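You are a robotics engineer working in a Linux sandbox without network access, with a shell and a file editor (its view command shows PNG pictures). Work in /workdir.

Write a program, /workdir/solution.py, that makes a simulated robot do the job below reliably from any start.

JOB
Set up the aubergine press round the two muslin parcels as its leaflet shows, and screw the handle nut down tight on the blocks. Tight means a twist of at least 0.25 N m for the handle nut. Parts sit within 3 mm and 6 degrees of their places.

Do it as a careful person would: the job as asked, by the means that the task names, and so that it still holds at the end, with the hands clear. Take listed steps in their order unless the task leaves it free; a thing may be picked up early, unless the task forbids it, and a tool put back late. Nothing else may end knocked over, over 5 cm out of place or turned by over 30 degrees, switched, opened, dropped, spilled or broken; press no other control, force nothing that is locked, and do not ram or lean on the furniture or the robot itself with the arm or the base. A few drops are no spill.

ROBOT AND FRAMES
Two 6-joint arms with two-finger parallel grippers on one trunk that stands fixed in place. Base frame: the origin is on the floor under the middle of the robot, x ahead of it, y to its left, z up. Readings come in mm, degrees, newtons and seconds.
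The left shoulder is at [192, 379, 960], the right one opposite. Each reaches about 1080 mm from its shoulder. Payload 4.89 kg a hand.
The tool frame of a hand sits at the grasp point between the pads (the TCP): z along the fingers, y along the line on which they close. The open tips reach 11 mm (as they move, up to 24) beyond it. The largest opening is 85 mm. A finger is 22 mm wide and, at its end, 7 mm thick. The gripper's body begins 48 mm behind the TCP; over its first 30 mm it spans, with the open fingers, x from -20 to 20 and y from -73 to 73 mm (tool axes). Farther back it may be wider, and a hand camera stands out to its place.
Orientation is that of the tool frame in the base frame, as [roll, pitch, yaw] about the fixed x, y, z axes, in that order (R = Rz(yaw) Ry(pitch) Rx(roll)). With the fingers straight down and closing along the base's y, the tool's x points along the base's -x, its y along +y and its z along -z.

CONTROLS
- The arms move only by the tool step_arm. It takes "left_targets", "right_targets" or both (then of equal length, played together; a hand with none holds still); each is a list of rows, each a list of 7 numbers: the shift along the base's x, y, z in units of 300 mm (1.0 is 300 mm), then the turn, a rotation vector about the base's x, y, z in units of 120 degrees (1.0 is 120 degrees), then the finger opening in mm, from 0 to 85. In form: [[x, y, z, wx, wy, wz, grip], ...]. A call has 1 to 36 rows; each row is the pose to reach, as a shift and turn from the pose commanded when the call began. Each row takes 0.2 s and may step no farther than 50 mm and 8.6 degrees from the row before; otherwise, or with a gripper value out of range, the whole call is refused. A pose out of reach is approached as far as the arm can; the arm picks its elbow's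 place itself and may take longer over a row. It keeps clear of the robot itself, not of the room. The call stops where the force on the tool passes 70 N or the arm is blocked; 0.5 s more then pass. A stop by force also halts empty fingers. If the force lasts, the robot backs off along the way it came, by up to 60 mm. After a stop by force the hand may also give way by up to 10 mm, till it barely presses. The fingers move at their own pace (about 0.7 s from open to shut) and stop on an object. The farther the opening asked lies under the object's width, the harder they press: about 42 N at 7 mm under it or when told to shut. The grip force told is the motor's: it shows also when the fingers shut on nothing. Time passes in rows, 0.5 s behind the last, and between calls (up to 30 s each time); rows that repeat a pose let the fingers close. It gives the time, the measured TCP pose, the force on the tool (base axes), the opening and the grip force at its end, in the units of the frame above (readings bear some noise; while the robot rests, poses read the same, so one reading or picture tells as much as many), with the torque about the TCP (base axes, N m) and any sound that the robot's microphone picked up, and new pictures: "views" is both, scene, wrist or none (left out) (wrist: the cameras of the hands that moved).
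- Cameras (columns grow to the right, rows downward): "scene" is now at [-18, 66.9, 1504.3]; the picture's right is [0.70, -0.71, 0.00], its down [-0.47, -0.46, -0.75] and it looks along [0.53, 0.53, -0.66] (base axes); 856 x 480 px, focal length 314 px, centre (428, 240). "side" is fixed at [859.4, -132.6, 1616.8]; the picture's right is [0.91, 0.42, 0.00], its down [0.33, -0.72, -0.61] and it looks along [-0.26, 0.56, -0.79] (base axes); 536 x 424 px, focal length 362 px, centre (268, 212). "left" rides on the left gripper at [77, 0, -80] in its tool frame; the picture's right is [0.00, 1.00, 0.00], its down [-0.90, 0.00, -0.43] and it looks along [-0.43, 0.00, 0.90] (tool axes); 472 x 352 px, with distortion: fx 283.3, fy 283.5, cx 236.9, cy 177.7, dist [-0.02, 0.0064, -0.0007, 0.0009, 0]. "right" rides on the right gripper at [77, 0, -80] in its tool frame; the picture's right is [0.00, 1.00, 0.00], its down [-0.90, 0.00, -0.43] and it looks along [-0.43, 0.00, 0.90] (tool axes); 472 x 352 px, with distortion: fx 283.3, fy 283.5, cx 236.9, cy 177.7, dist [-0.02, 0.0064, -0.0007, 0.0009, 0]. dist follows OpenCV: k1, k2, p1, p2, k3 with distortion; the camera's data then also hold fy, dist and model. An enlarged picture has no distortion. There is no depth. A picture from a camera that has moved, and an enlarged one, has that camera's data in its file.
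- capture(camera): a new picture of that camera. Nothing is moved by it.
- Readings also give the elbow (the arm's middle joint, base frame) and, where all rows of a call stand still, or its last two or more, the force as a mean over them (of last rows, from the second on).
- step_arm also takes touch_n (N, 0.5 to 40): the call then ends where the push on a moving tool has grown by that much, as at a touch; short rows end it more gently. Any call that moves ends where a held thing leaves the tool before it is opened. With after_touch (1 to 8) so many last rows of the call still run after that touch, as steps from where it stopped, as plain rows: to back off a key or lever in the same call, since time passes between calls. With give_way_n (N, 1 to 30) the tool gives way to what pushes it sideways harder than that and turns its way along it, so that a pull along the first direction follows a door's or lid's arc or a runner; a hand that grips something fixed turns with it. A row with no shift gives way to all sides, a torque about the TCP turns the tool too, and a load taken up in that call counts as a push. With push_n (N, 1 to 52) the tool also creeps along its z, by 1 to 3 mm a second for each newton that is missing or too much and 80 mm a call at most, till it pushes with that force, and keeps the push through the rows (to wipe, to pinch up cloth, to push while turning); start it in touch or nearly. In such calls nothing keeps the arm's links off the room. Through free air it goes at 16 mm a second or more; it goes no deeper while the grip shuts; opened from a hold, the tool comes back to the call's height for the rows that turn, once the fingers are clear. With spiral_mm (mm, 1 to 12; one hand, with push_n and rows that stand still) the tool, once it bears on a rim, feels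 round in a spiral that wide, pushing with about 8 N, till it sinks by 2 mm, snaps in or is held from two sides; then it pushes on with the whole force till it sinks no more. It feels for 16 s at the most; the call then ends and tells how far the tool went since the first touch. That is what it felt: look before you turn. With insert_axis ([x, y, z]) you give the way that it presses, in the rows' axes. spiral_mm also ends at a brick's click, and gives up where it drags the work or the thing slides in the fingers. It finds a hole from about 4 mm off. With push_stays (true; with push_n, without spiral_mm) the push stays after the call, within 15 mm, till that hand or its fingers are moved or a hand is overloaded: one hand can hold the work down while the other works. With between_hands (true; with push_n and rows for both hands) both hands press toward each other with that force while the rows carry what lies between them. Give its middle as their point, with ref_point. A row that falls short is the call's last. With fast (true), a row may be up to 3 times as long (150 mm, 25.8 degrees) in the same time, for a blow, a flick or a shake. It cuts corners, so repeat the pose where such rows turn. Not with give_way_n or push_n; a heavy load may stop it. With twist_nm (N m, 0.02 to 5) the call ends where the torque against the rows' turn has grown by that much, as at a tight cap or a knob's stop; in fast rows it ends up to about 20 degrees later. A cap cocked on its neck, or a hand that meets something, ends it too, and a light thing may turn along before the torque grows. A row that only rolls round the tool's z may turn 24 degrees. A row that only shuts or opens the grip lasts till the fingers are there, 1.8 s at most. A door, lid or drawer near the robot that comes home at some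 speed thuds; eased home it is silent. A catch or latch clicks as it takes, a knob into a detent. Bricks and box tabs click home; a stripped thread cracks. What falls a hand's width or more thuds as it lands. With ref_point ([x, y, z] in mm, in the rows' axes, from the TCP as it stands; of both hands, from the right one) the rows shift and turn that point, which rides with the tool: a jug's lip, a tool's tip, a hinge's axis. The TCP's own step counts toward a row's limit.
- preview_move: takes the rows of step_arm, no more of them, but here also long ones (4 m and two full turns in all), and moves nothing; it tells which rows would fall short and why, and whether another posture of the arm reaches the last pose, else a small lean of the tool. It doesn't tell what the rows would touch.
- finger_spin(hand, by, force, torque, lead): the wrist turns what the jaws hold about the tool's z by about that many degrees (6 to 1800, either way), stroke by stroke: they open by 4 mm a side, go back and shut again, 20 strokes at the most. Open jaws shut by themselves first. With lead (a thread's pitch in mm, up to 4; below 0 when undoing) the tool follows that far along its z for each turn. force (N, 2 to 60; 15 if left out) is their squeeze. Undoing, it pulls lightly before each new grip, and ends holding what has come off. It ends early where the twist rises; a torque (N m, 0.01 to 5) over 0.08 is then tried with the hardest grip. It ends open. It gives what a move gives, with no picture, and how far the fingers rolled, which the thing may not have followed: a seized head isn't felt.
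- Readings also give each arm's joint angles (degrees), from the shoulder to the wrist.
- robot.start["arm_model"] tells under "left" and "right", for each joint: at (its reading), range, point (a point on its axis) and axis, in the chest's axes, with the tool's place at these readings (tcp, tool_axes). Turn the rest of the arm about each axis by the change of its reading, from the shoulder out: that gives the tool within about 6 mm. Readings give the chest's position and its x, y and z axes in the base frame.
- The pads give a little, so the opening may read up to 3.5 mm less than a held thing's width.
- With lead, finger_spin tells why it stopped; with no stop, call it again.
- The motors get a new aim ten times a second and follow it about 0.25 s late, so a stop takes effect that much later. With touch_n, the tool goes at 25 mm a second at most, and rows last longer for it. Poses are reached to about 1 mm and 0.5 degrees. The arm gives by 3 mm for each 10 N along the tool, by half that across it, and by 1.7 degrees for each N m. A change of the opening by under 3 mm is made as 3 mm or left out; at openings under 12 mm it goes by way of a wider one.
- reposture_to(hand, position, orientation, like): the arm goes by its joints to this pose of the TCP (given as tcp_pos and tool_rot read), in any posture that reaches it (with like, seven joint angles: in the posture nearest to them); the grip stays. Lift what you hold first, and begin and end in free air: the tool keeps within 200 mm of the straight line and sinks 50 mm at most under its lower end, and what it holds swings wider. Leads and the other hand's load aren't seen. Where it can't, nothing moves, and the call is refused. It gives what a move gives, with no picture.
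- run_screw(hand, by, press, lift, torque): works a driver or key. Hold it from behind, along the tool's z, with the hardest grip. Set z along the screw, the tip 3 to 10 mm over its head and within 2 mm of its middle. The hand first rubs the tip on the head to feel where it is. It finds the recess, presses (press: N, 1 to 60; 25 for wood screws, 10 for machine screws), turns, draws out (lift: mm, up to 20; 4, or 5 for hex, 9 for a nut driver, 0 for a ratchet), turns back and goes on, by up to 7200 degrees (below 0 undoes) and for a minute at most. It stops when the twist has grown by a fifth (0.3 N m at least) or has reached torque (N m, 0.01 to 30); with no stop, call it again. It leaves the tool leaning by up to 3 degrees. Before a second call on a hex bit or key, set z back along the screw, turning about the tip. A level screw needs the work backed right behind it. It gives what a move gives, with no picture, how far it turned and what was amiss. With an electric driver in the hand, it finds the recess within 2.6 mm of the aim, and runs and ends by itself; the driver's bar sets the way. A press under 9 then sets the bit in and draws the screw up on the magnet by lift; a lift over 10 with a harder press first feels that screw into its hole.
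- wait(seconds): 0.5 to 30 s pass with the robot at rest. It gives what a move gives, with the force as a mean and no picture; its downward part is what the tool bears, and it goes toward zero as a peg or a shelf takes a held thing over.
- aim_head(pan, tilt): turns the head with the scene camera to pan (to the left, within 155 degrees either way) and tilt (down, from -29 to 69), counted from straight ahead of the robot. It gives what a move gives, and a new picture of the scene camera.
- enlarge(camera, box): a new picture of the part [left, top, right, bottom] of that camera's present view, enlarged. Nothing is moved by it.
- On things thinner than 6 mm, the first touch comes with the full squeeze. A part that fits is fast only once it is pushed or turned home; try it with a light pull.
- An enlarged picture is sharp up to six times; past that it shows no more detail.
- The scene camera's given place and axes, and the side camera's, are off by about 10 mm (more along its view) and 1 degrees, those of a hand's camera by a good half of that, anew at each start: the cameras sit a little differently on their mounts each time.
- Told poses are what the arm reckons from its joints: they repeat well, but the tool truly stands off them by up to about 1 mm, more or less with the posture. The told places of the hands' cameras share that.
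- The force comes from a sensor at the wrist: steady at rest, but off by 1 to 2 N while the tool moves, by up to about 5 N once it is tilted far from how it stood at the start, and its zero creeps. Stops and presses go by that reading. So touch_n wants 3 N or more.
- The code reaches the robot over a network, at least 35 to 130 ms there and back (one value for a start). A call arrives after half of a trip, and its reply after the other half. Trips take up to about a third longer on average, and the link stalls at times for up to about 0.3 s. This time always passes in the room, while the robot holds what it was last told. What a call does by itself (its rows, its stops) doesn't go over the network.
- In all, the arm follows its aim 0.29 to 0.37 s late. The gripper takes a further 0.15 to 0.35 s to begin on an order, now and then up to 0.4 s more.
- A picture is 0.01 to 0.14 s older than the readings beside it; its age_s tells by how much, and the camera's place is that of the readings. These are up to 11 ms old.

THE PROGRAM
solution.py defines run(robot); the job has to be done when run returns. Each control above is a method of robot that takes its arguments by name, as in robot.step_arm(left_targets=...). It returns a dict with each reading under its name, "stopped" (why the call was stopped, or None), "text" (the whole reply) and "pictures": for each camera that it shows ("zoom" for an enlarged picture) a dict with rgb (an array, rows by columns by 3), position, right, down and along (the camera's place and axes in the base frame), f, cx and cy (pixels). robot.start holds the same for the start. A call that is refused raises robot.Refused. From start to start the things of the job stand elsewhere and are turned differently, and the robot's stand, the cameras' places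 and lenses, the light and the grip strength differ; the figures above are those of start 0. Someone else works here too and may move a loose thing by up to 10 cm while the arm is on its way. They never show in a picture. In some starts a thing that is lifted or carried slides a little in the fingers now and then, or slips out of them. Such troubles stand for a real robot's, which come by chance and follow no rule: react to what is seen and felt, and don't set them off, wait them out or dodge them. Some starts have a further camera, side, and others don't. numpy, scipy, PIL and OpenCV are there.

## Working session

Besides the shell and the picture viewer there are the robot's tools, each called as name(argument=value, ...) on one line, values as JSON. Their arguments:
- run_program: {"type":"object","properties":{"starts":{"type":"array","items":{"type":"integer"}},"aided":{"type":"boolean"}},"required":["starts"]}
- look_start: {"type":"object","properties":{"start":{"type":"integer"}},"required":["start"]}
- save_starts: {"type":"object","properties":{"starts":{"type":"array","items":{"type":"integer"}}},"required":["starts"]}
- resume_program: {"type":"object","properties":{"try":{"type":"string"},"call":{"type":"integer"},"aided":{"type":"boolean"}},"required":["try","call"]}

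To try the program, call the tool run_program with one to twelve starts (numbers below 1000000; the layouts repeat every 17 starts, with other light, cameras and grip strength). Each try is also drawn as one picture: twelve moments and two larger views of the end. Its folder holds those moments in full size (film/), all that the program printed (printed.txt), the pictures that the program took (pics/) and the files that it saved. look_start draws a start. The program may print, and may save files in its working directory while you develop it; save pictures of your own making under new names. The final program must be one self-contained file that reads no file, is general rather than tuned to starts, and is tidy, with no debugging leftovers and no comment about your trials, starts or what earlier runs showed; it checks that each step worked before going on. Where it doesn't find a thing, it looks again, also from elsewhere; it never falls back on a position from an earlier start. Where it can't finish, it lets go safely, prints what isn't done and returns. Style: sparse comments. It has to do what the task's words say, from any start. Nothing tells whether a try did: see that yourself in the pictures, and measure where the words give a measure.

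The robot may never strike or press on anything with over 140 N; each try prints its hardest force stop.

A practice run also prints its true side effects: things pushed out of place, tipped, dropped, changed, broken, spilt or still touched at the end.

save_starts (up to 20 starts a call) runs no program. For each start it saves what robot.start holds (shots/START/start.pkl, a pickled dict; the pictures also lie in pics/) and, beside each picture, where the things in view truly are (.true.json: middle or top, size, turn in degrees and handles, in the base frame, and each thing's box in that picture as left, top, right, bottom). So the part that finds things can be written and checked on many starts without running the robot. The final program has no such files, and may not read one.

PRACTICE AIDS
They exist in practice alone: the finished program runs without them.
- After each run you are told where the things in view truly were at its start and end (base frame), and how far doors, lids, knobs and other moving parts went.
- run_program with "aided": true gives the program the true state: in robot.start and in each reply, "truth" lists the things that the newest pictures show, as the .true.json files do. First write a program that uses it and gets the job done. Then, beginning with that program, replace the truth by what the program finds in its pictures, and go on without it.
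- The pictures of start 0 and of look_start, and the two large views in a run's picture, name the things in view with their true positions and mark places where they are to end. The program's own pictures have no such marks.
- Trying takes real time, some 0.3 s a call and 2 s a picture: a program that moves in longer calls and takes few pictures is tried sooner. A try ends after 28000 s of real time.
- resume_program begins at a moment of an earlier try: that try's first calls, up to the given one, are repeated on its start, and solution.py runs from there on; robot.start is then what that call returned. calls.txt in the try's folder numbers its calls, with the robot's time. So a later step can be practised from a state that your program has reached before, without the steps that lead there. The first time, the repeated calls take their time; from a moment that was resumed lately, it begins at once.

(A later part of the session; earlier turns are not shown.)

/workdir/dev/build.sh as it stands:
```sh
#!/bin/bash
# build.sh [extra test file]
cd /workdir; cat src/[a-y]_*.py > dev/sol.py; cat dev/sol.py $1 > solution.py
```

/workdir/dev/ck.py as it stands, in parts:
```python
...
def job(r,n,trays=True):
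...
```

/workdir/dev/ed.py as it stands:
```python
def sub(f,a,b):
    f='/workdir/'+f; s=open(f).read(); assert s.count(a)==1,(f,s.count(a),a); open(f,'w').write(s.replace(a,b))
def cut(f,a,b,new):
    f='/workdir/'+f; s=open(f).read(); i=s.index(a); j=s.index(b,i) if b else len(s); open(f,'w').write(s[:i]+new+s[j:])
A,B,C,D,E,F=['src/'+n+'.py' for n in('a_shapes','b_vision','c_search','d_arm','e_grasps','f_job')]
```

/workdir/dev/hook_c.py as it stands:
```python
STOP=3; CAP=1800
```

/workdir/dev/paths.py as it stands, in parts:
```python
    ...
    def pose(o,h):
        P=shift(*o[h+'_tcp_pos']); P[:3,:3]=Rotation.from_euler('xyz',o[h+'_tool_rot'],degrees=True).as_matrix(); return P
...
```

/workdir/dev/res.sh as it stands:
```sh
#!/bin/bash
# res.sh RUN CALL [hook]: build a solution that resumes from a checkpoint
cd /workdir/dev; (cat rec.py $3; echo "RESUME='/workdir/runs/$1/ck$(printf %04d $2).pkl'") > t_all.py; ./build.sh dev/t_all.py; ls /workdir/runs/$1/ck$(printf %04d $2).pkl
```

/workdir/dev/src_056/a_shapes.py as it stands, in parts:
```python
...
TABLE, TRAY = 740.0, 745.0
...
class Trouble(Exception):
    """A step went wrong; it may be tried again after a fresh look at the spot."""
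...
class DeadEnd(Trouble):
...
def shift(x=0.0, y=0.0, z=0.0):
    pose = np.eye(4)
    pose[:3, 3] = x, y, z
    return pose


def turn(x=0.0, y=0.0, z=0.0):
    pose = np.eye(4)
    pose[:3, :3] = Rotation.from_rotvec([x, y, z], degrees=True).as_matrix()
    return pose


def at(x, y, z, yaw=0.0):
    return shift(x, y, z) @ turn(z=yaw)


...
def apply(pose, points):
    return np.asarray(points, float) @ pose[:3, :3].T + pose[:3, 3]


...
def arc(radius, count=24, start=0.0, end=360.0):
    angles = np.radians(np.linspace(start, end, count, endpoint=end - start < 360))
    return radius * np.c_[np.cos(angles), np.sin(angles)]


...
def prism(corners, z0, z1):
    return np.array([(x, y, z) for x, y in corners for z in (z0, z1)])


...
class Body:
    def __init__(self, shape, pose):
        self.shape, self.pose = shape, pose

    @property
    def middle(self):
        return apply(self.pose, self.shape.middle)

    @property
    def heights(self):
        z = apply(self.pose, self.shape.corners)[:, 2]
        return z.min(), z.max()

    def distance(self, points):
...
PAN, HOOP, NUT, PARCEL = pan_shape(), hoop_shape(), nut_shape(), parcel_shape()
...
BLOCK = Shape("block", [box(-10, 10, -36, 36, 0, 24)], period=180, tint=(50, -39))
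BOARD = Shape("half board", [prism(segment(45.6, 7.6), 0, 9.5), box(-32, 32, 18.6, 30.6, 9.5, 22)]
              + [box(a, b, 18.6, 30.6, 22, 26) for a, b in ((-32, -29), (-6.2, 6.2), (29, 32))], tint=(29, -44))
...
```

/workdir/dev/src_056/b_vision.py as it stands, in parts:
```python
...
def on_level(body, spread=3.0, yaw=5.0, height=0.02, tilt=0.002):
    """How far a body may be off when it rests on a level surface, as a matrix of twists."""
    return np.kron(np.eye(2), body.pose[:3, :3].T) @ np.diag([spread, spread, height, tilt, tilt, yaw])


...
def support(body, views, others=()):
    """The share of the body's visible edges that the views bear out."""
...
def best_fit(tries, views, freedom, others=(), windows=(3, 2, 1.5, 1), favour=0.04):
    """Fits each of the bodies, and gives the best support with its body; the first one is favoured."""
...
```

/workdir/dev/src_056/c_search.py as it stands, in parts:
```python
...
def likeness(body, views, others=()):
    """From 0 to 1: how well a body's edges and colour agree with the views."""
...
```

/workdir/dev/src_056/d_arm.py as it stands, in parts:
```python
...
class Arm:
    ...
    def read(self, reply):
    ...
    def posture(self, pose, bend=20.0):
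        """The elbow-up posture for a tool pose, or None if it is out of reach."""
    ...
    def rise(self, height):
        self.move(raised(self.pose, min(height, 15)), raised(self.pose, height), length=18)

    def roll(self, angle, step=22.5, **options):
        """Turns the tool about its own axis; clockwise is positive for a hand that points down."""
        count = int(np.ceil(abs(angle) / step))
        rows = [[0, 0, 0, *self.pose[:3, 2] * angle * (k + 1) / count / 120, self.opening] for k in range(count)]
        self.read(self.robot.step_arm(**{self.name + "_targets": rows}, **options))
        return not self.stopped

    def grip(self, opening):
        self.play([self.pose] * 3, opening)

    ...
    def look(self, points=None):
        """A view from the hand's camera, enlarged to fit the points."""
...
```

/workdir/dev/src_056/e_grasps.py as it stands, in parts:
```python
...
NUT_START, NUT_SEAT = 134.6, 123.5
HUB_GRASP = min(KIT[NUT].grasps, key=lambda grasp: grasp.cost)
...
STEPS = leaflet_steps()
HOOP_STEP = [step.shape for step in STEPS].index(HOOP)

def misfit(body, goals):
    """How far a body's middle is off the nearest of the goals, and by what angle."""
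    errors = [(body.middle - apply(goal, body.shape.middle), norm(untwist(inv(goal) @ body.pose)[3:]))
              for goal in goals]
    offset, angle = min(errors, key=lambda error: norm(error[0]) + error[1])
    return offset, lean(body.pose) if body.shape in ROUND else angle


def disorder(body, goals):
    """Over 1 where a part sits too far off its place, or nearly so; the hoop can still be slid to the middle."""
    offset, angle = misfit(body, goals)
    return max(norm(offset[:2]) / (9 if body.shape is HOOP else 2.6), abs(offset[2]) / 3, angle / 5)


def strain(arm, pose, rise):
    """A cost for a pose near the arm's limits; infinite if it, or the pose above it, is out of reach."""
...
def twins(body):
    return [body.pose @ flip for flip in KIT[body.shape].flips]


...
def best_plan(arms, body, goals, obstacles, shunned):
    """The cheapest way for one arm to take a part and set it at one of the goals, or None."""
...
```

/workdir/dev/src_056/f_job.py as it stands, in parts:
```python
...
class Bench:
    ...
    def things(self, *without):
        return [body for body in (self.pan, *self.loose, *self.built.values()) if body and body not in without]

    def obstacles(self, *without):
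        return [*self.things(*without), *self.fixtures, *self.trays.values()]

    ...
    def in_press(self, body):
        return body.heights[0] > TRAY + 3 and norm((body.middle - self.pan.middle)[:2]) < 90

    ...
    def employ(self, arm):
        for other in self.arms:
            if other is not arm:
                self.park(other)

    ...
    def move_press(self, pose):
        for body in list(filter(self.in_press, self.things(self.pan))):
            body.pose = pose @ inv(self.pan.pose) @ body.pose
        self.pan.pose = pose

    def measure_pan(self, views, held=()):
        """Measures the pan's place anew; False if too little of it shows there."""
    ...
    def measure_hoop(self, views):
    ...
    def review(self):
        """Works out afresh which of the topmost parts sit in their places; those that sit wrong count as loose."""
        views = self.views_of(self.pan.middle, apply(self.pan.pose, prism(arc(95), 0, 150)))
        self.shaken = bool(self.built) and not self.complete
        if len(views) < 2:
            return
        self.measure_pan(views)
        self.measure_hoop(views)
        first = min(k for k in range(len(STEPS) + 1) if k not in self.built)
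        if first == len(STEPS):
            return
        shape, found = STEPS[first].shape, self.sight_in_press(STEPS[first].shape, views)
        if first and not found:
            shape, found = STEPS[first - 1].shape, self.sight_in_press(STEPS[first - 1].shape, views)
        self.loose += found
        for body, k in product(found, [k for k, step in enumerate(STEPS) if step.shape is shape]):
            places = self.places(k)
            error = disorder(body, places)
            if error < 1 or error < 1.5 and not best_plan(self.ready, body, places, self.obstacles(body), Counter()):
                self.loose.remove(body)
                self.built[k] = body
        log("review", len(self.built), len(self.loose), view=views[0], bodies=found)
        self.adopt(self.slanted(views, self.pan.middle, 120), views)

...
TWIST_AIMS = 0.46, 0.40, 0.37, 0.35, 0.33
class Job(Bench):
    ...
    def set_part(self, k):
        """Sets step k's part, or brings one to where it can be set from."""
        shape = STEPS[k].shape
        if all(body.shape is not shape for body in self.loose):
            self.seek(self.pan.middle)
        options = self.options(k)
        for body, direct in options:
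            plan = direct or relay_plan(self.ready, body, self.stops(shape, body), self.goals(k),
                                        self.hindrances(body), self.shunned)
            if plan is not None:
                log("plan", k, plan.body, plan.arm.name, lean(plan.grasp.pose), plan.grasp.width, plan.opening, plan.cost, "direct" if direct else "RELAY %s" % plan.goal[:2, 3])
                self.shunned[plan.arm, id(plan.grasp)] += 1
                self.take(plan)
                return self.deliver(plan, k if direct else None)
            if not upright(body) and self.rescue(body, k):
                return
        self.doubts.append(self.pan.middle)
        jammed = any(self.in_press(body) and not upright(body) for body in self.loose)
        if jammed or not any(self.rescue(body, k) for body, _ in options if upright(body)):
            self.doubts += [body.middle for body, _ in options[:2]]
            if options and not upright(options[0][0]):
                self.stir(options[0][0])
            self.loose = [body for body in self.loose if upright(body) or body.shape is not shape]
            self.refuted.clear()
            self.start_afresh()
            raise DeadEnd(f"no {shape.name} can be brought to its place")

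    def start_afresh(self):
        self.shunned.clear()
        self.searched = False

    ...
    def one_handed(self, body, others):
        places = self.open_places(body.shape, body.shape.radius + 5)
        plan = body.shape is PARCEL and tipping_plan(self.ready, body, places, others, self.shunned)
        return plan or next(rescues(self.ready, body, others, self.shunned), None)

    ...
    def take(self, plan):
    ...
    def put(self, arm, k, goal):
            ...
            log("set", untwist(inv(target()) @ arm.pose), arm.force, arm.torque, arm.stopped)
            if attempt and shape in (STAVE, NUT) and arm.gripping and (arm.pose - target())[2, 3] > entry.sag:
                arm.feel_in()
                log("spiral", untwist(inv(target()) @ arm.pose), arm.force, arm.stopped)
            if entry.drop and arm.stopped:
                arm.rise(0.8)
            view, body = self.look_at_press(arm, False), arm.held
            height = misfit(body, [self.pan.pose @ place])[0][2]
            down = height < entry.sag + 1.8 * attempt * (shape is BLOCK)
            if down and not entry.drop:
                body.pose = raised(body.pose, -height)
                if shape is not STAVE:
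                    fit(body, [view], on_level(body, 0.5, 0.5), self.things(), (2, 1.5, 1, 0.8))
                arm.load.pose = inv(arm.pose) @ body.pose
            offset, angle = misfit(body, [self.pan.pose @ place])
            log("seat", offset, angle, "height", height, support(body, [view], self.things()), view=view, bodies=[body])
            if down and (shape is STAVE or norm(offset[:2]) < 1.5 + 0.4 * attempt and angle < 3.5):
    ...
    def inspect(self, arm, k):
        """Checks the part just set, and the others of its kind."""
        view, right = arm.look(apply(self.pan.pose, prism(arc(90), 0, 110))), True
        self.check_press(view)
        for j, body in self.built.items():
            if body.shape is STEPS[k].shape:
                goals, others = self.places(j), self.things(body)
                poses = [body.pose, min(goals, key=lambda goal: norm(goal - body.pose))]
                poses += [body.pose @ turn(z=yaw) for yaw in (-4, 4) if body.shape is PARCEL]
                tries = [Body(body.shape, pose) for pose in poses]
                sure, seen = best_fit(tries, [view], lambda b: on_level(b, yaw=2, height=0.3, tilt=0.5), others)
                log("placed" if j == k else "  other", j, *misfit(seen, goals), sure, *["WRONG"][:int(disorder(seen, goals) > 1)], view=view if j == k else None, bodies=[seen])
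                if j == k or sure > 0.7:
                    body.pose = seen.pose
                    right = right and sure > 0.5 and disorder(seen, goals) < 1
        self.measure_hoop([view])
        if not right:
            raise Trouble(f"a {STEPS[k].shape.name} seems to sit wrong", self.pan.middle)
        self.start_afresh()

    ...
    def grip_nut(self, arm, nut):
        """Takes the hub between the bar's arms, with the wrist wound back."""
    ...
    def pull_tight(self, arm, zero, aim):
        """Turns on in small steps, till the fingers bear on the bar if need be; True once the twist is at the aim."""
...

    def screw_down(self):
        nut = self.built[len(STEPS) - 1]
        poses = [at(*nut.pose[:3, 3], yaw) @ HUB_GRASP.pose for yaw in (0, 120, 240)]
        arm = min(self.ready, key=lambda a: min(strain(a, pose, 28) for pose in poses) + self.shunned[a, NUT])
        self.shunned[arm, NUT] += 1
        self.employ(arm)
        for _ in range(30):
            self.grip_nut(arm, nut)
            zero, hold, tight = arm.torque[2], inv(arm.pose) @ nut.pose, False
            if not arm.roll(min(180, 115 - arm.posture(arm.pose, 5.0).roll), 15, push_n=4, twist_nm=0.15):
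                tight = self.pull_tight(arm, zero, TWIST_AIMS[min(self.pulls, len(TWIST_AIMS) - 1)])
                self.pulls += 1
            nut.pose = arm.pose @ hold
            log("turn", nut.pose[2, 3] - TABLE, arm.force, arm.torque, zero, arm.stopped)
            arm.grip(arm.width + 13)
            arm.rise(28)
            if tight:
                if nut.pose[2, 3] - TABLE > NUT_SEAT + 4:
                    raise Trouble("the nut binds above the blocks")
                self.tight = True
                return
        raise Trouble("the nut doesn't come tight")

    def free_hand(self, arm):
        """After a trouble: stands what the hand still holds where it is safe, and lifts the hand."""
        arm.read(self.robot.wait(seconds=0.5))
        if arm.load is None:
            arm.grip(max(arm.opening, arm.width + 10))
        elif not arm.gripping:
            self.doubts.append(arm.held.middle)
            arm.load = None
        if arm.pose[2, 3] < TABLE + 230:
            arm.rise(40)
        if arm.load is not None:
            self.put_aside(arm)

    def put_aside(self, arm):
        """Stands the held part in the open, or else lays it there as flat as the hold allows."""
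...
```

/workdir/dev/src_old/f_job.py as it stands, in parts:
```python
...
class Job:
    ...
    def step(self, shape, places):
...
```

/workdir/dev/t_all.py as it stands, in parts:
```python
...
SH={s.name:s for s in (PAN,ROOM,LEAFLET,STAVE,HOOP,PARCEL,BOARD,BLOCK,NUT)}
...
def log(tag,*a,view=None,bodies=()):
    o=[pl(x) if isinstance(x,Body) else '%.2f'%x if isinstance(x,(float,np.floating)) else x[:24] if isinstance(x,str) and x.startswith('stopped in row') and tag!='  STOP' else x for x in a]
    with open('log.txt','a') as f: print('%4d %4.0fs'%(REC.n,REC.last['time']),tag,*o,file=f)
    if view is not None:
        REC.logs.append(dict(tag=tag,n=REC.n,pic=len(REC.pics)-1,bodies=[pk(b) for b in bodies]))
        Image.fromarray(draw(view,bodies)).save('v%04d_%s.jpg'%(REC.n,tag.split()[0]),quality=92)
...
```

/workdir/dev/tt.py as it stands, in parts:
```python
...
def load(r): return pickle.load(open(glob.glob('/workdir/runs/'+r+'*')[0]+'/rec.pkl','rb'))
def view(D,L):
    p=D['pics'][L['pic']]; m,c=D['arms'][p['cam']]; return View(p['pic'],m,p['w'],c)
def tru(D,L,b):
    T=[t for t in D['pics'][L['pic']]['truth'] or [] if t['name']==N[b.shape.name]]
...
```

```bash
cd /workdir; cat src/b_vision.py; cat dev/ck.py; ls runs | tail -30
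```

```text
# ---------------------------------------------------------------- pictures

CAMERA = shift(77, 0, -80) @ turn(y=-25.5) @ turn(z=90)
HAND_PICTURE, HAND_FOCAL = np.array([472, 352]), 283.0


def camera_pose(picture):
    axes = np.array([picture["right"], picture["down"], picture["along"]]).T
    pose = shift(*picture["position"])
    pose[:3, :3] = Rotation.from_matrix(axes).as_matrix()
    return pose


def sample(image, pixels):
    flat = pixels.reshape(-1, pixels.shape[-2], 2).astype(np.float32)
    values = cv2.remap(image, flat, None, cv2.INTER_LINEAR, borderMode=cv2.BORDER_REPLICATE)
    return values.reshape(pixels.shape[:-1] + image.shape[2:])


class View:
    """A picture with its camera; mount is how far that sits off its told place, cast the table's colour in it."""

    def __init__(self, picture, mount=np.eye(4), opening=None, cast=(-12, 10)):
        rgb, self.cast = picture["rgb"], cast
        self.f, self.centre = picture["f"], np.array([picture["cx"], picture["cy"]]) - 0.5
        if "dist" in picture:
            ideal = np.array([[self.f, 0, self.centre[0]], [0, self.f, self.centre[1]], [0, 0, 1]])
            lens = ideal.copy()
            lens[1, 1] = picture["fy"]
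            rgb = cv2.undistort(rgb, lens, np.array(picture["dist"], float), None, ideal)
        self.rgb = cv2.GaussianBlur(rgb.astype(np.float32), (0, 0), 0.7)
        self.tone = 100 * np.sqrt(self.rgb / 255)
        self.size = np.array(rgb.shape[1::-1])
        self.told = camera_pose(picture)
        self.pose = self.told @ mount
        self.tool = self.told @ inv(CAMERA)
        self.screens = [] if opening is None else [Body(gripper(round(opening)).fingers, self.tool)]

    def project(self, points):
        local = apply(inv(self.pose), points)
        depth = np.maximum(local[..., 2], 1.0)
        return local[..., :2] / depth[..., None] * self.f + self.centre, depth

    def frames(self, points):
        pixels, _ = self.project(points)
        return ((pixels > 4) & (pixels < self.size - 5)).all(-1)

    @cached_property
    def lines(self):
        """The direction of the picture's edges, as complex numbers of twice their angle."""
        square = ((cv2.Sobel(self.tone, -1, 0, 1) - 1j * cv2.Sobel(self.tone, -1, 1, 0)) ** 2).sum(-1) / 64
        return square / (abs(square) + 6)

    def chroma(self, points):
        rgb = sample(self.rgb, self.project(points)[0]) + 1
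        return 100 * np.log(rgb[..., ::2] / rgb[..., 1:2])

    def matches(self, points, tint):
        """From 0 to 1: how well the colours at the points agree with a tint."""
        spread = 8 + 0.004 * (tint[0] - 25) ** 2, 8
        return np.exp(-(((self.chroma(points) - self.cast - tint) / spread) ** 2).sum(-1) / 4) * self.frames(points)

    def shows(self, points, bodies=()):
        seen = self.frames(points)
        eye = self.pose[:3, 3]
        for body in [*bodies, *self.screens]:
            rays = points - eye
            off = norm(np.cross(rays, body.middle - eye), axis=1) / norm(rays, axis=1)
            close = seen & (off < body.shape.radius)
            if close.any():
                local = inv(body.pose)
                seen[close] = ~body.shape.hides(apply(local, points[close]), apply(local, eye))
        return seen


def facing(edges, eye):
    """Which edge samples make a line for this eye, and the directions across them."""
    sight = eye - edges[:, :3]
    a, b = (edges[:, 6:9] * sight).sum(1) > 0, (edges[:, 9:12] * sight).sum(1) > 0
    across = np.cross(sight, edges[:, 3:6])
    return np.where(edges[:, 12] > 0, a != b, a | b) & (norm(across, axis=1) > 0.2 * norm(sight, axis=1)), across


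def find_edges(view, body, others, window):
    """Looks across each visible edge of the body for the picture's edge.

    Gives the offsets in mm, their derivatives by the body's twist, and the contrasts.
    """
    edges = moved_edges(body.pose, body.shape.edges)
    keep, across = facing(edges, view.pose[:3, 3])
    keep[keep] = view.shows(edges[keep, :3], [body, *others])
    if not keep.any():
        return np.zeros(0), np.zeros((0, 6)), np.zeros(0)
    points, across = edges[keep, :3], across[keep] / norm(across[keep], axis=1)[:, None]
    pixels, depth = view.project(points)
    along = view.project(points + edges[keep, 3:6])[0] - pixels
    along /= norm(along, axis=1)[:, None]
    normal = along[:, ::-1] * (-1, 1)
    scale = ((view.project(points + across)[0] - pixels) * normal).sum(1)
    reach = max(1.5, window * view.f / np.median(depth))
    steps = np.arange(-np.ceil(reach) - 1, np.ceil(reach) + 1.1, 0.5)
    comb = pixels[:, None] + steps[None, :, None] * normal[:, None]
    profile = sum(sample(view.tone, comb + k * along[:, None]) for k in (-2, 0, 2)) / 3
    slope = norm(profile[:, 2:] - profile[:, :-2], axis=2)
    left, middle, right = slope[:, :-2], slope[:, 1:-1], slope[:, 2:]
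    merit = ((middle > left) & (middle >= right)) * np.sqrt(middle) * np.exp(-(steps[2:-2] / reach) ** 2)
    best = np.arange(len(points)), merit.argmax(1)
    fine = (left - right)[best] / np.minimum((left - 2 * middle + right)[best], -1e-6)
    offsets = (steps[2:-2][best[1]] + 0.25 * np.clip(fine, -1, 1)) / scale
    local = across @ body.pose[:3, :3]
    jacobian = np.c_[local, np.radians(np.cross(body.shape.edges[keep, :3], local))]
    return offsets, jacobian, middle[best] * (merit[best] > 0)


def normal_equations(view, body, others, window):
    offsets, jacobian, contrast = find_edges(view, body, others, window)
    weights = np.clip(contrast / 4, 0, 1) ** 2 / (1 + (2.5 * offsets / window) ** 2) ** 2
    return jacobian.T * weights @ jacobian, jacobian.T * weights @ offsets


def on_level(body, spread=3.0, yaw=5.0, height=0.02, tilt=0.002):
    """How far a body may be off when it rests on a level surface, as a matrix of twists."""
    return np.kron(np.eye(2), body.pose[:3, :3].T) @ np.diag([spread, spread, height, tilt, tilt, yaw])


def anyhow(body, spread=3.0, angle=5.0):
    """How far a body may be off when it lies at any slant, as a matrix of twists about its middle."""
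    freedom = np.diag([spread] * 3 + [angle] * 3)
    freedom[:3, 3:] = np.radians(angle) * np.cross(body.shape.middle, np.eye(3)).T
    return freedom


def in_fingers(body, tool, slide=3.0, swing=3.0):
    """How far a body may be off between a tool's pads, as a matrix of twists."""
    local = inv(body.pose) @ tool
    x, y, z = local[:3, :3].T
    pivot = local[:3, 3] + 15 * z
    slides = [np.r_[axis * size, 0, 0, 0] for axis, size in ((x, slide), (y, 1.0), (z, slide))]
    turns = [np.r_[np.radians(np.cross(pivot, axis)), axis] * size for axis, size in ((x, 0.2), (y, swing), (z, 0.5))]
    return np.array(slides + turns).T


def play(view, body):
    """How far a distant view may have a body off the place where other views have it."""
    return np.clip((norm(body.middle - view.pose[:3, 3]) - 260) / 80, 0, 2)


def fit(body, views, freedom, others=(), windows=(3, 2, 1.5, 1, 1)):
    """Moves the body, within its freedom, until its edges lie on those in the views."""
    own = np.eye(len(views)) * (len(views) > 1)
    freedoms = [np.c_[freedom, np.kron(row, np.eye(6, 3)) * 0.5 * play(view, body)] for view, row in zip(views, own)]
    start, x = body.pose, np.zeros(freedoms[0].shape[1])
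    for window in np.repeat(windows, 2):
        matrix, vector = np.eye(len(x)), -x
        for view, free in zip(views, freedoms):
            a, b = normal_equations(view, Body(body.shape, start @ twist(free @ x)), others, window)
            matrix, vector = matrix + free.T @ a @ free, vector + free.T @ b
        x = x + np.linalg.solve(matrix, vector)
    body.pose = start @ twist(freedom @ x[:freedom.shape[1]])


def support(body, views, others=()):
    """The share of the body's visible edges that the views bear out."""
    hits = total = 0
    for view in views:
        offsets, jacobian, contrast = find_edges(view, body, others, 2.5)
        slack = max(0.7, 0.7 * norm(body.middle - view.pose[:3, 3]) / view.f)
        shifts = play(view, body) * np.vstack([(0, 0), arc(0.33, 6), arc(0.67, 12), arc(1, 16)])
        errors = offsets - shifts @ view.pose[:3, :2].T @ body.pose[:3, :3] @ jacobian[:, :3].T
        hits += ((abs(errors) < slack) @ np.clip(contrast / 3, 0, 1)).max()
        total += len(offsets)
    return hits / max(total, 30)


def best_fit(tries, views, freedom, others=(), windows=(3, 2, 1.5, 1), favour=0.04):
    """Fits each of the bodies, and gives the best support with its body; the first one is favoured."""
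    for body in tries:
        fit(body, views, freedom(body), others, windows)
    merits = [support(body, views, others) for body in tries]
    best = np.argmax([merits[0] + favour, *merits[1:]])
    return merits[best], tries[best]


def slipped(body, tool, view, slides, others=()):
    """The pose of a held body that has plainly slid down or swung between the pads, or None."""
    pads, closing = shift(*apply(tool, (0, 0, 15))), tool[:3, 1]

    def moved(slide, swing):
        return shift(z=-slide) @ pads @ turn(*closing * swing) @ inv(pads) @ body.pose

    def merit(slide, swing):
        tried = Body(body.shape, moved(slide, swing))
        offsets, jacobian, contrast = find_edges(view, tried, others, 2.0)
        weights = (1 - (jacobian[:, :3] @ (closing @ tried.pose[:3, :3])) ** 2) ** 2
        hits = np.clip(contrast / 3, 0, 1) * np.exp(-(offsets / 0.9) ** 2)
        return weights @ hits / (weights.sum() + 1) - 0.008 * abs(swing)

    merits = {move: merit(*move) for move in product(slides, np.arange(-9, 10, 1.5))}
    best = max(merits, key=merits.get)
    still = max(merit(slide, swing) for slide in (-1, 0, 1) for swing in (-0.7, 0, 0.7))
    slipped.info = best, merits[best], still  #dev
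    return moved(*best) if merits[best] > max(0.45, still + 0.12) else None
# offline job from a checkpoint
from tt import *
import sol
sol.log=lambda *a,**k:None
class Fake:
    Refused=Exception
def job(r,n,trays=True):
    f=sorted(f for f in glob.glob(f'/workdir/runs/{r}/ck*.pkl') if int(f[-8:-4])<=n)[-1]; D=pickle.load(open(f,'rb'))
    R=Fake(); R.start=D['start']; J=Job(R); u=lambda t:Body(SH[t[0]],t[1])
    J.pan=u(D['pan']); J.fixtures=[u(b) for b in D['fixtures']]; J.loose=[u(b) for b in D['loose']]; J.built={k:u(b) for k,b in D['built'].items()}; J.__dict__.update(D['st']); J.homes=[u(b) for b in D.get('homes') or [t for t in D['loose'] if t[0]!='stave']]
    for a,t in zip(J.arms,D['arms']): a.mount,a.cast,a.calibrated,a.opening=t
    A={a.name:a for a in J.arms}; J.views=[View(p,A[c].mount,w,A[c].cast) for p,c,w in D['views']]
    J.trays={TRAYS[k]:Body(TRAYS[k],p) for k,p in D.get('trays',{}).items()}
    if J.views and not J.trays and trays: J.find_trays(J.views)
    for a,o in zip(J.arms,J.arms[::-1]): o.neighbour=[Body(PARKED_ARM,J.parking(a))]; o.table=J.frame
    return J
045_start70
045_start71
045_start72
045_start73
045_start74
045_start75
045_start76
045_start77
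045_start78
045_start79
045_start80
045_start81
046_start78
047_start78
048_start78
049_start78
050_start78
051_start51
051_start52
051_start55
051_start56
051_start59
051_start61
051_start62
051_start65
052_start51
053_start62
054_start59
055_start65
056_start52
```

```bash
cd /workdir/runs; for r in 044_start* 051_start* 055_start* 056_start*; do echo -n "$r: "; grep -E " turn " $r/log.txt 2>/dev/null | awk '{s=($0 ~ /stopped/)?"*":""; printf "%s%s ", $4, s} END{print ""}'; done; grep -h " tight " 044_start*/log.txt | cut -c1-150 | head -20; grep -h "in press" 04[4-9]*/log.txt 05*/log.txt | awk '{print $5}' | cut -d'(' -f1 | sort | uniq -c
```

```text
044_start58: 133.72 132.91 132.52 131.98 131.20 130.09 129.47 128.79 127.90 126.57 126.01 124.87 
044_start59: 134.32 133.66 132.78 132.14 131.00 130.73 129.66 128.75 128.43 127.42 126.31 125.47 124.84 
044_start60: 134.18 133.26 132.43 131.80 130.71 130.21 129.12 128.72 127.14 126.14 125.33 124.39 124.18 
044_start61: 133.23 132.92 131.98 131.17 130.57 129.91 129.42 128.72 127.50 127.00 126.15 125.42 
044_start62: 133.96 133.17 131.69 131.03 130.16 129.27 128.27 127.66 126.77 126.00 125.10 124.16 123.64 
044_start63: 134.18 133.25 132.19 131.15 130.08 128.75 128.03 127.51 126.72 126.15 124.89 124.05* 124.03* 124.06 
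044_start64: 133.52 132.90 132.56 132.11 131.01 130.30 129.36 128.67 127.45 126.59 125.80 125.02 
044_start65: 134.30 133.05 132.42 131.62 130.96 130.55 129.93 129.05 128.36 127.34 126.56 125.82 124.88 
044_start66: 134.09 132.70 132.34 131.96 131.08 130.44 129.39 129.08 127.76 126.39 125.97 124.78 124.82 
044_start67: 134.24 133.30 132.89 131.84 130.58 129.16 127.95 127.28 127.00 125.90 125.57 124.53* 124.11 
044_start68: 133.41 132.78 132.25 131.41 130.36 129.72 128.93 127.79 126.88 126.02 124.59 123.84 123.53 
044_start69: 133.86 133.11 132.08 130.88 130.53 129.91 129.20 128.32 127.15 126.53 125.72 124.73* 124.28 
051_start51: 
051_start52: 134.26 133.17 132.66 131.41 130.44 129.91 129.13 128.58 127.29 126.47 124.95 123.77* 123.98 
051_start55: 133.51 132.95 132.67 131.63 130.59 129.47 128.76 127.78 127.23 126.35 125.28 124.48 123.90 
051_start56: 133.93 132.93 131.81 130.27 129.64 128.95 128.00 126.89 126.42 125.66 124.86 124.50 124.50 
051_start59: 
051_start61: 133.14 133.37 132.55 131.29 130.98 129.70 128.98 128.30 127.30 126.00 125.32 124.37 123.87 
051_start62: 
051_start65: 134.31 133.51 132.40 131.44 130.86 130.50 129.86 128.83 127.84 127.14 126.33 124.56* 124.35 
055_start65: 134.37 133.62 133.05 132.21 131.40 130.97 130.03 129.43 128.14 127.68 127.34 127.06 126.52 126.78 127.17 127.31 
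056_start52: 
 405  863s tight [0.22 0.18 0.13 0.   0.09 0.25 0.35 0.48] 0.46 29.20 None
 415  870s tight [-0.01  0.05  0.1   0.11  0.32  0.37  0.45  0.39  0.29  0.31  0.24  0.19  0.09  0.3   0.42  0.74] 0.46 30.00 None
 412  864s tight [0.12 0.05 0.03 0.15 0.23 0.32 0.28 0.4  0.39 0.28 0.31 0.21 0.15 0.24 0.48] 0.46 29.90 None
 381  825s tight [0.21 0.24 0.2  0.15 0.14 0.07 0.26 0.34 0.26 0.34 0.36 0.36 0.27 0.3  0.23 0.24 0.55] 0.46 29.90 None
 411  857s tight [0.22 0.36 0.3  0.27 0.19 0.12 0.12 0.36 0.4  0.39 0.32 0.31 0.36 0.22 0.27 0.49] 0.46 30.10 None
 391  825s tight [0.26 0.25 0.17 0.13 0.04 0.25 0.36 0.44 0.41 0.38 0.34 0.32 0.25 0.21 0.04] 0.46 29.60 stopped in row 4 (right 
 404  850s tight [ 0.24  0.2   0.12  0.04 -0.02 -0.06] 0.40 29.30 stopped in row 4 (right 
 418  874s tight [0.24 0.22 0.13 0.07 0.   0.33 0.53] 0.37 29.30 None
 468 1046s tight [ 0.25  0.25  0.17  0.12 -0.01  0.31  0.47] 0.46 29.20 None
 459  983s tight [0.07 0.04 0.1  0.16 0.24 0.37 0.29 0.21 0.31 0.3  0.27 0.22 0.12 0.36 0.52] 0.46 30.00 None
 434  905s tight [0.08 0.14 0.13 0.27 0.43 0.49] 0.46 29.20 None
 503 1132s tight [ 0.13  0.18  0.08  0.05 -0.07  0.11  0.24  0.29  0.31  0.39  0.38  0.33  0.14  0.18  0.12 -0.06] 0.46 29.70 stopped in row 4 (right 
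 516 1157s tight [-0.03  0.07  0.07  0.23  0.36  0.41] 0.40 29.20 None
 442  989s tight [0.1  0.11 0.21 0.25 0.35 0.3  0.32 0.32 0.25 0.18 0.23 0.16 0.44 0.59] 0.46 30.10 None
 384  801s tight [ 0.16  0.24  0.21  0.14  0.07 -0.04  0.09  0.23  0.4   0.34  0.43  0.34  0.28  0.17  0.22  0.14 -0.01] 0.46 29.60 stopped in row 4 (
 396  825s tight [0.03 0.   0.19 0.28 0.48] 0.40 29.10 None
      4 block
     18 half
      9 hoop
     11 parcel
     28 stave
```

```bash
cd /workdir/dev; cat tt.py | head -40; ./lg.sh 055_start65 0 9999 'seat|placed|other|in press|ck|plan|rescue' | head -70; sed -n 280,288p ../src/f_job.py
```

```text
# estimate vs truth for logged bodies
from dv import *
import glob
SH={s.name:s for s in (PAN,ROOM,LEAFLET,STAVE,HOOP,PARCEL,BOARD,BLOCK,NUT)}
N={'stave':'basket stave','hoop':'steel hoop','parcel':'muslin parcel','half board':'half board','block':'pressing block','handle nut':'handle nut','pan':'red press pan'}
def load(r): return pickle.load(open(glob.glob('/workdir/runs/'+r+'*')[0]+'/rec.pkl','rb'))
def view(D,L):
    p=D['pics'][L['pic']]; m,c=D['arms'][p['cam']]; return View(p['pic'],m,p['w'],c)
def tru(D,L,b):
    T=[t for t in D['pics'][L['pic']]['truth'] or [] if t['name']==N[b.shape.name]]
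    return min(T,key=lambda t:norm(t['centre']-b.middle),default=None)
if __name__=='__main__':
    D=load(sys.argv[1])
    for L in D['logs']:
        if int(sys.argv[2])<=L['n']<=int(sys.argv[3]) and L['tag']!='pan':
            n,P=L['bodies'][0]; b=Body(SH[n],P); t=tru(D,L,b)
            if t: print(L['n'],L['tag'],n,'est-true',(b.middle-t['centre'])@P[:3,:3],'lean %.1f true %d'%(lean(P),t['tilt']),'yaw %.1f'%wrap(heading(P[:,0])-t['yaw'],180))
 558 1280s === ck 15
 570 1304s review 15 0
 576 1333s examine handle nut(767,-115,873|6.3 L0.3) 0.80 handle nut(767,-115,874|6.3 L0.7) 0.81 0.41
 576 1333s === ck 15
 576 1333s plan 15 handle nut(767,-115,874|6.1 L0.3) right 0.00 29.50 45.50 0.00 direct
 588 1370s === ck 15
 600 1395s in press block(746,-50,851|-5.7 L0.2) 0.84 [0.56 1.11 0.2 ] 2.37
 600 1395s in press block(783,-47,852|176.8 L0.5) 0.49 [2.75 8.62 0.59] 4.87
 600 1395s review 14 2
 600 1395s === ck 14
 600 1395s plan 14 block(783,-47,852|176.8 L0.5) right 12.00 20 24 7.48 RELAY [ 707.2 -277.72]
 603 1433s look block(783,-48,852|177.4 L0.5) [-0.03 -1.09 -0. ] 0.86
 605 1437s look block(783,-49,852|177.0 L0.5) [ 0.03 -0.43 -0. ] 0.79
 613 1452s === ck 14
 613 1452s plan 14 block(707,-277,757|-150.0 L0.0) right 10.00 72 85 2.17 direct
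 615 1457s look block(707,-276,757|-150.3 L0.0) [0.67 1.42 0. ] 0.97
 617 1460s look block(708,-276,757|-150.0 L0.0) [0.15 0.01 0. ] 0.92
 624 1472s seat [ 0.4 -0.23 4.46] 0.24 height 4.46 0.78
 628 1477s seat [ 0.31 -0.17 4.57] 0.39 height 4.57 0.79
 632 1482s seat [-0. 0.18 -0. ] 0.40 height 4.57 0.29
 635 1486s other 13 [2.3 0.42 0.23] 4.42 0.92
 635 1486s placed 14 [-1.49 0.45 -0.01] 1.08 0.56
 635 1486s === ck 15
 635 1486s plan 15 handle nut(714,148,763|0.0 L0.0) right 0.00 29.50 45.50 0.00 direct
 646 1508s seat [ 0.14 0.19 -0. ] 0.22 height -0.49 0.68
 649 1512s placed 15 [-0.4 0.05 -0.03] 0.39 0.75
 649 1512s === ck 16
 895 1943s JUDGE stave x8 8.2/9; hoop x1 14.4/0; parcel x2 7.4/14; half b x2 34.3/52; block x2 26.9/82
        if HOOP_STEP in self.built:
            hoop, place = self.built[HOOP_STEP], self.places(HOOP_STEP)[0]
            tries = [Body(HOOP, shift(*offset) @ place) for offset in [(0, 0), *arc(4, 6)]]
            others = [body for body in self.things(hoop) if body.shape is not STAVE]
            sure, seen = best_fit(tries, views, lambda body: on_level(body, yaw=1, height=0.3, tilt=0.5), others)
            hoop.pose = seen.pose if sure > 0.65 else hoop.pose
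            log("skew", self.skew, sure)
            if sure < 0.5 and len(views) > 1:
                del self.built[HOOP_STEP]
```

```bash
cd /workdir/dev; cat > rv.py <<'E'
from ck import *
import os
for d in sorted(glob.glob('/workdir/runs/04[0-9]_*')+glob.glob('/workdir/runs/05*')):
    r=os.path.basename(d)
    if not os.path.exists(d+'/rec.pkl') or not glob.glob(d+'/ck*.pkl'): continue
    if 'review' not in open(d+'/log.txt').read(): continue
    D=load(r)
    for L in D['logs']:
        if L['tag']=='review':
            try: J=job(r,L['n'],False)
            except Exception as e: continue
            if len(J.built)<11: continue
            V=[view(D,dict(pic=L['pic']-i)) for i in range(3)]
            P=[Body(SH[n],p) for n,p in L['bodies']]
            # pan as measured in these views
            pl=[l for l in D['logs'] if l['tag']=='pan' and l['n']==L['n']]
            if pl: J.move_press(pl[-1]['bodies'][0][1])
            base=[b for b in J.things() if not any(b.shape is q.shape and J.in_press(b) for q in P)]
            out=[]
            for b in P+[b for b in base if b.shape in (BOARD,BLOCK) and J.in_press(b)]:
                if b.shape not in (BOARD,BLOCK): continue
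                o=[x for x in base+P if x is not b]; t=tru(D,L,b)
                out.append('%s%s s%.2f l%.2f%s'%(b.shape.name[-5:],'' if b in P else '(kept)',support(b,V,o),likeness(b,V,o),' true %.1f/%d'%(norm(t['centre']-b.middle),t['tilt']) if t else ''))
            print(r,L['n'],len(J.built),'; '.join(out))
E
timeout 500 python3 rv.py
```

```text
044_start64 338 14 board(kept) s0.83 l0.63; board(kept) s0.82 l0.64; block(kept) s0.85 l0.75
044_start65 265 12 board(kept) s0.82 l0.67
047_start78 284 11 
047_start78 325 11 board s0.80 l0.37 true 1.0/48
047_start78 361 11 board s0.79 l0.38 true 0.9/48
048_start78 316 11 board s0.87 l0.71 true 1.1/0
049_start78 312 11 
049_start78 336 11 board s0.81 l0.42 true 0.9/44
049_start78 348 11 board s0.79 l0.39 true 0.8/44
049_start78 370 11 board s0.91 l0.75 true 1.2/0
049_start78 388 11 board s0.85 l0.71 true 1.1/0
049_start78 400 11 board s0.92 l0.76 true 1.2/0
050_start78 427 12 board s0.88 l0.72 true 0.8/0
050_start78 444 12 board s0.86 l0.70 true 0.9/0
050_start78 468 12 board(kept) s0.80 l0.65 true 0.8/0
051_start52 416 13 board(kept) s0.82 l0.67 true 2.0/0; board(kept) s0.83 l0.69 true 1.5/0
051_start55 305 11 
051_start55 380 12 board s0.85 l0.70 true 1.2/0
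051_start55 422 12 board s0.85 l0.70 true 1.3/0
051_start55 465 12 board s0.85 l0.70 true 1.4/0
051_start55 527 12 board s0.85 l0.70 true 1.2/0
051_start55 603 12 board s0.83 l0.67 true 1.2/0
051_start55 659 14 board(kept) s0.84 l0.66 true 1.6/0; board(kept) s0.78 l0.58 true 1.3/0; block(kept) s0.75 l0.67 true 1.9/0
051_start55 691 14 board(kept) s0.83 l0.65 true 1.0/0; board(kept) s0.78 l0.61 true 0.9/0; block(kept) s0.74 l0.64 true 1.7/0
051_start55 754 15 board(kept) s0.79 l0.58 true 2.4/0; board(kept) s0.75 l0.52 true 2.2/0; block(kept) s0.77 l0.68 true 1.6/0; block(kept) s0.75 l0.61 true 2.5/180
051_start56 538 11 
051_start56 555 11 
051_start56 572 11 
051_start56 600 11 
051_start56 686 13 block s0.58 l0.45 true 16.3/0; board(kept) s0.80 l0.66 true 0.6/0; board(kept) s0.77 l0.55 true 0.8/0
051_start56 722 14 board(kept) s0.77 l0.60 true 0.6/0; board(kept) s0.58 l0.27 true 0.6/0; block(kept) s0.75 l0.67 true 1.3/0
051_start56 770 15 board(kept) s0.65 l0.44 true 1.9/0; board(kept) s0.73 l0.49 true 1.7/0; block(kept) s0.47 l0.40 true 2.2/0; block(kept) s0.55 l0.46 true 3.0/0
051_start56 782 15 board(kept) s0.69 l0.48 true 1.7/0; board(kept) s0.75 l0.51 true 1.6/0; block(kept) s0.49 l0.42 true 2.0/0; block(kept) s0.57 l0.48 true 2.8/0
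051_start59 390 11 
051_start59 419 11 
051_start59 436 11 
051_start59 510 12 board(kept) s0.83 l0.69 true 1.0/0
051_start59 581 13 board(kept) s0.80 l0.65 true 0.5/0; board(kept) s0.86 l0.71 true 0.9/0
051_start59 644 14 board(kept) s0.38 l0.20 true 3.8/0; board(kept) s0.41 l0.22 true 2.9/0; block(kept) s0.39 l0.01 true 2.2/0
051_start59 688 14 board(kept) s0.45 l0.23 true 4.3/0; board(kept) s0.44 l0.24 true 3.2/0; block(kept) s0.29 l0.01 true 2.7/0
051_start59 930 13 board(kept) s0.38 l0.15 true 2.1/1; board(kept) s0.35 l0.13 true 6.1/1
051_start59 1196 13 board(kept) s0.36 l0.15 true 2.4/0; board(kept) s0.33 l0.12 true 9.6/1
051_start61 431 11 
051_start61 491 13 board(kept) s0.79 l0.66 true 0.6/0; board(kept) s0.80 l0.66 true 1.1/0
051_start62 360 11 
051_start62 374 11 
051_start62 486 11 
051_start62 539 12 board(kept) s0.83 l0.68 true 0.9/0
051_start62 574 12 board(kept) s0.83 l0.69 true 1.0/0
051_start62 592 12 board s0.87 l0.72 true 0.7/0
051_start62 630 12 board(kept) s0.86 l0.71 true 0.7/0
051_start62 644 12 board(kept) s0.82 l0.68 true 1.1/0
051_start62 708 12 board(kept) s0.84 l0.69 true 0.8/0
051_start62 737 12 board(kept) s0.84 l0.69 true 0.9/0
051_start62 755 12 board s0.86 l0.72 true 0.6/0
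051_start62 785 12 board(kept) s0.82 l0.68 true 0.4/0
051_start62 805 12 board(kept) s0.84 l0.69 true 0.6/0
051_start62 875 12 board(kept) s0.85 l0.71 true 0.4/0
051_start62 910 12 board(kept) s0.86 l0.71 true 0.9/0
051_start62 930 12 board s0.84 l0.70 true 0.6/0
051_start65 405 11 
051_start65 467 13 board(kept) s0.79 l0.64 true 0.9/0; board(kept) s0.85 l0.69 true 1.0/0
051_start65 529 14 block s0.92 l0.85 true 0.6/0; board(kept) s0.82 l0.63 true 0.6/0; board(kept) s0.82 l0.63 true 0.8/0
051_start65 569 15 board(kept) s0.70 l0.41 true 1.1/0; board(kept) s0.72 l0.37 true 0.7/0; block(kept) s0.74 l0.68 true 0.9/0; block(kept) s0.38 l0.27 true 8.5/170
053_start62 361 11 
053_start62 373 11 
053_start62 397 11 
053_start62 409 11 
053_start62 433 11 
053_start62 445 11 
055_start65 570 15 board(kept) s0.69 l0.40 true 1.1/0; board(kept) s0.65 l0.33 true 0.9/0; block(kept) s0.66 l0.60 true 1.0/0; block(kept) s0.38 l0.26 true 8.7/170
055_start65 600 14 block s0.92 l0.84 true 0.7/0; block s0.67 l0.49 true 2.6/169; board(kept) s0.74 l0.48 true 1.0/0; board(kept) s0.76 l0.51 true 0.7/0
```

```bash
cd /workdir/dev; cat > p57.py <<'E'
from ed import *
sub(F,"entry.sag + 1.8 * attempt","entry.sag + 0.6 * attempt")
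sub(F,"right = right and sure > 0.5 and disorder(seen, goals) < 1","right = right and sure > (0.64 if body.shape is BLOCK else 0.5) and disorder(seen, goals) < 1")
sub(E,"HOOP_STEP = [step.shape for step in STEPS].index(HOOP)","HOOP_STEP, NUT_STEP = map([step.shape for step in STEPS].index, (HOOP, NUT))")
sub(F,'''    @property
    def skew(self):''','''    def measure_boards(self, views):
        """Follows the boards where they have shifted; once one is off its place, it and the blocks count as loose."""
        for k, board in [item for item in self.built.items() if item[1].shape is BOARD]:
            tries = [Body(BOARD, shift(*offset) @ board.pose @ turn(z=yaw))
                     for offset in [(0, 0), *arc(3, 4)] for yaw in (0, -4, 4)]
            sure, seen = best_fit(tries, views, lambda body: on_level(body, yaw=2, height=0.3, tilt=0.5),
                                  self.things(board))
            board.pose = seen.pose if sure > 0.7 else board.pose
            log("board", k, *misfit(seen, self.places(k)), sure)
            if disorder(board, self.places(k)) > 1.15 and NUT_STEP not in self.built:
                self.loose += [self.built.pop(j) for j in list(self.built) if j == k or STEPS[j].shape is BLOCK]

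    @property
    def skew(self):''')
sub(F,'''        self.measure_hoop(views)
        first = min(k for k in range(len(STEPS) + 1) if k not in self.built)
        if first == len(STEPS):
            return
''','''        self.measure_hoop(views)
        self.measure_boards(views)
        first = min((k for k in range(len(STEPS)) if k not in self.built), default=None)
        if first is None:
            return
''')
sub(F,'''        self.loose += found
        for body, k in product(found, [k for k, step in enumerate(STEPS) if step.shape is shape]):
            places = self.places(k)
            error = disorder(body, places)
            if error < 1 or error < 1.5 and not best_plan(self.ready, body, places, self.obstacles(body), Counter()):
''','''        self.loose += found
        covers = [body for body in self.loose if shape is BOARD and body.shape is BLOCK]
        for body, k in product(found, [k for k, step in enumerate(STEPS) if step.shape is shape]):
            places, others = self.places(k), self.obstacles(body, *covers)
            tilted = shape is BLOCK and likeness(body, views, self.things(body)) < 0.55
            error = max(disorder(body, places), tilted)
            if error < 1 or error < 1.5 and not best_plan(self.ready, body, places, others, Counter()):
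''')
sub(F,'''        shape = STEPS[k].shape
        if all(body.shape is not shape for body in self.loose):
''','''        shape = STEPS[k].shape
        for body in self.loose if shape is BOARD else ():
            if body.shape is BLOCK and self.in_press(body):
                return self.take_out(body)
        if all(body.shape is not shape for body in self.loose):
''')
sub(F,'''    def start_afresh(self):''','''    def take_out(self, body):
        """Takes a part that is in the way out of the press."""
        others = self.obstacles(body)
        plan = best_plan(self.ready, body, twins(body), others, self.shunned) or self.one_handed(body, others)
        if plan is None:
            raise DeadEnd(f"a {body.shape.name} can't be taken out of the press", self.pan.middle)
        self.take(plan)
        self.put_aside(plan.arm)
        self.shaken = True

    def start_afresh(self):''')
cut(F,"    def screw_down(self):","    def free_hand(self, arm):",'''    def screw_down(self):
        nut = self.built[NUT_STEP]
        poses = [at(*nut.pose[:3, 3], yaw) @ HUB_GRASP.pose for yaw in (0, 120, 240)]
        arm = min(self.ready, key=lambda a: min(strain(a, pose, 28) for pose in poses) + self.shunned[a, NUT])
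        self.shunned[arm, NUT] += 1
        self.employ(arm)
        for _ in range(30):
            self.grip_nut(arm, nut)
            zero, hold = arm.torque[2], inv(arm.pose) @ nut.pose
            free = arm.roll(min(180, 115 - arm.posture(arm.pose, 5.0).roll), 15, push_n=4, twist_nm=0.15)
            down = (arm.pose @ hold)[2, 3] - TABLE < NUT_SEAT + 4
            if down and not free:
                self.tight = self.pull_tight(arm, zero, TWIST_AIMS[min(self.pulls, len(TWIST_AIMS) - 1)])
                self.pulls += 1
            nut.pose = arm.pose @ hold
            log("turn", nut.pose[2, 3] - TABLE, arm.force, arm.torque, zero, arm.stopped)
            arm.grip(arm.width + 13)
            arm.rise(28)
            if self.tight:
                return self.check_blocks(arm)
            if not down and not free:
                raise DeadEnd("the nut binds above the blocks")
        raise Trouble("the nut doesn't come tight")

    def check_blocks(self, arm):
        """Sees whether the blocks have kept their seats under the nut."""
        view = arm.look(apply(self.pan.pose, prism(arc(90), 0, 150)))
        self.measure_pan([view])
        for k, block in [item for item in self.built.items() if item[1].shape is BLOCK]:
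            sure, seen = best_fit([Body(BLOCK, block.pose)], [view], lambda body: on_level(body, 1, 2, 1),
                                  self.things(block))
            log("under nut", k, *misfit(seen, self.places(k)), sure, view=view, bodies=[seen])
            block.pose = seen.pose
            if sure < 0.6:
                del self.built[k]

''')
E
python3 p57.py; grep -n "class Trouble" -A16 ../src/a_shapes.py; grep -n "def likeness" -A22 ../src/c_search.py
```

```text
22:class Trouble(Exception):
23-    """A step went wrong; it may be tried again after a fresh look at the spot."""
24-
25-    def __init__(self, message, spot=None):
26-        super().__init__(message)
27-        self.spot = spot
28-
29-
30-class DeadEnd(Trouble):
31-    pass
32-
33-
34-class Lost(Trouble):
35-    def __init__(self, body):
36-        super().__init__(f"the {body.shape.name} isn't where it was", body.middle)
37-
38-
138:def likeness(body, views, others=()):
139-    """From 0 to 1: how well a body's edges and colour agree with the views."""
140-    place = shift(*body.middle[:2], body.heights[0])
141-    face = apply(place, from_above(body.shape, inv(place) @ body.pose)[1])
142-    shown = [face[view.shows(face, others)] for view in views]
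143-    colour = sum(view.matches(points, body.shape.tint).sum() for view, points in zip(views, shown) if len(points))
144-    return colour / max(sum(map(len, shown)), 1) * support(body, views, others)
145-
146-
147-def turn_right_side_up(parcel, views):
148-    """Turns a parcel's model over if the purple underside shows where it has the top."""
149-    face, purple = np.c_[0.6 * segment(43.2, 7.6, 9.7) + (0, 10), np.zeros(19)], 0.0
150-    for view, (height, side) in product(views, ((0, -1), (51.9, 1))):
151-        points = apply(parcel.pose, face + height * UP)
152-        sight = view.pose[:3, 3] - points[0]
153-        if side * sight @ parcel.pose[:3, 2] > 0:
154-            purple += (np.median((view.chroma(points) - view.cast).sum(1)) - 9) * sight @ parcel.pose[:3, 2]
155-    if purple > 0:
156-        parcel.pose = parcel.pose @ shift(z=51.9) @ turn(y=180)
157-
158-
159-def bare_table(points, views, bodies=()):
160-    """For each point, how many views show bare table there and how many something else."""
```

```bash
cd /workdir/dev; python3 - <<'E'
from ed import *
sub(F,'''        self.put_aside(plan.arm)
        self.shaken = True
''','''        self.put_aside(plan.arm)
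''')
E
echo "STOP=99; CAP=1800" > hook_c.py; ./res.sh 055_start65 613 hook_c.py; sed -n '610,616p' ../runs/055_start65/calls.txt | cut -c1-100
```

```text
/workdir/runs/055_start65/ck0613.pkl
610 1444.2 s enlarge
611 1449.1 s step_arm
612 1450.8 s step_arm
613 1452.5 s step_arm
614 1456.7 s step_arm
615 1456.8 s enlarge
616 1460.0 s step_arm
```

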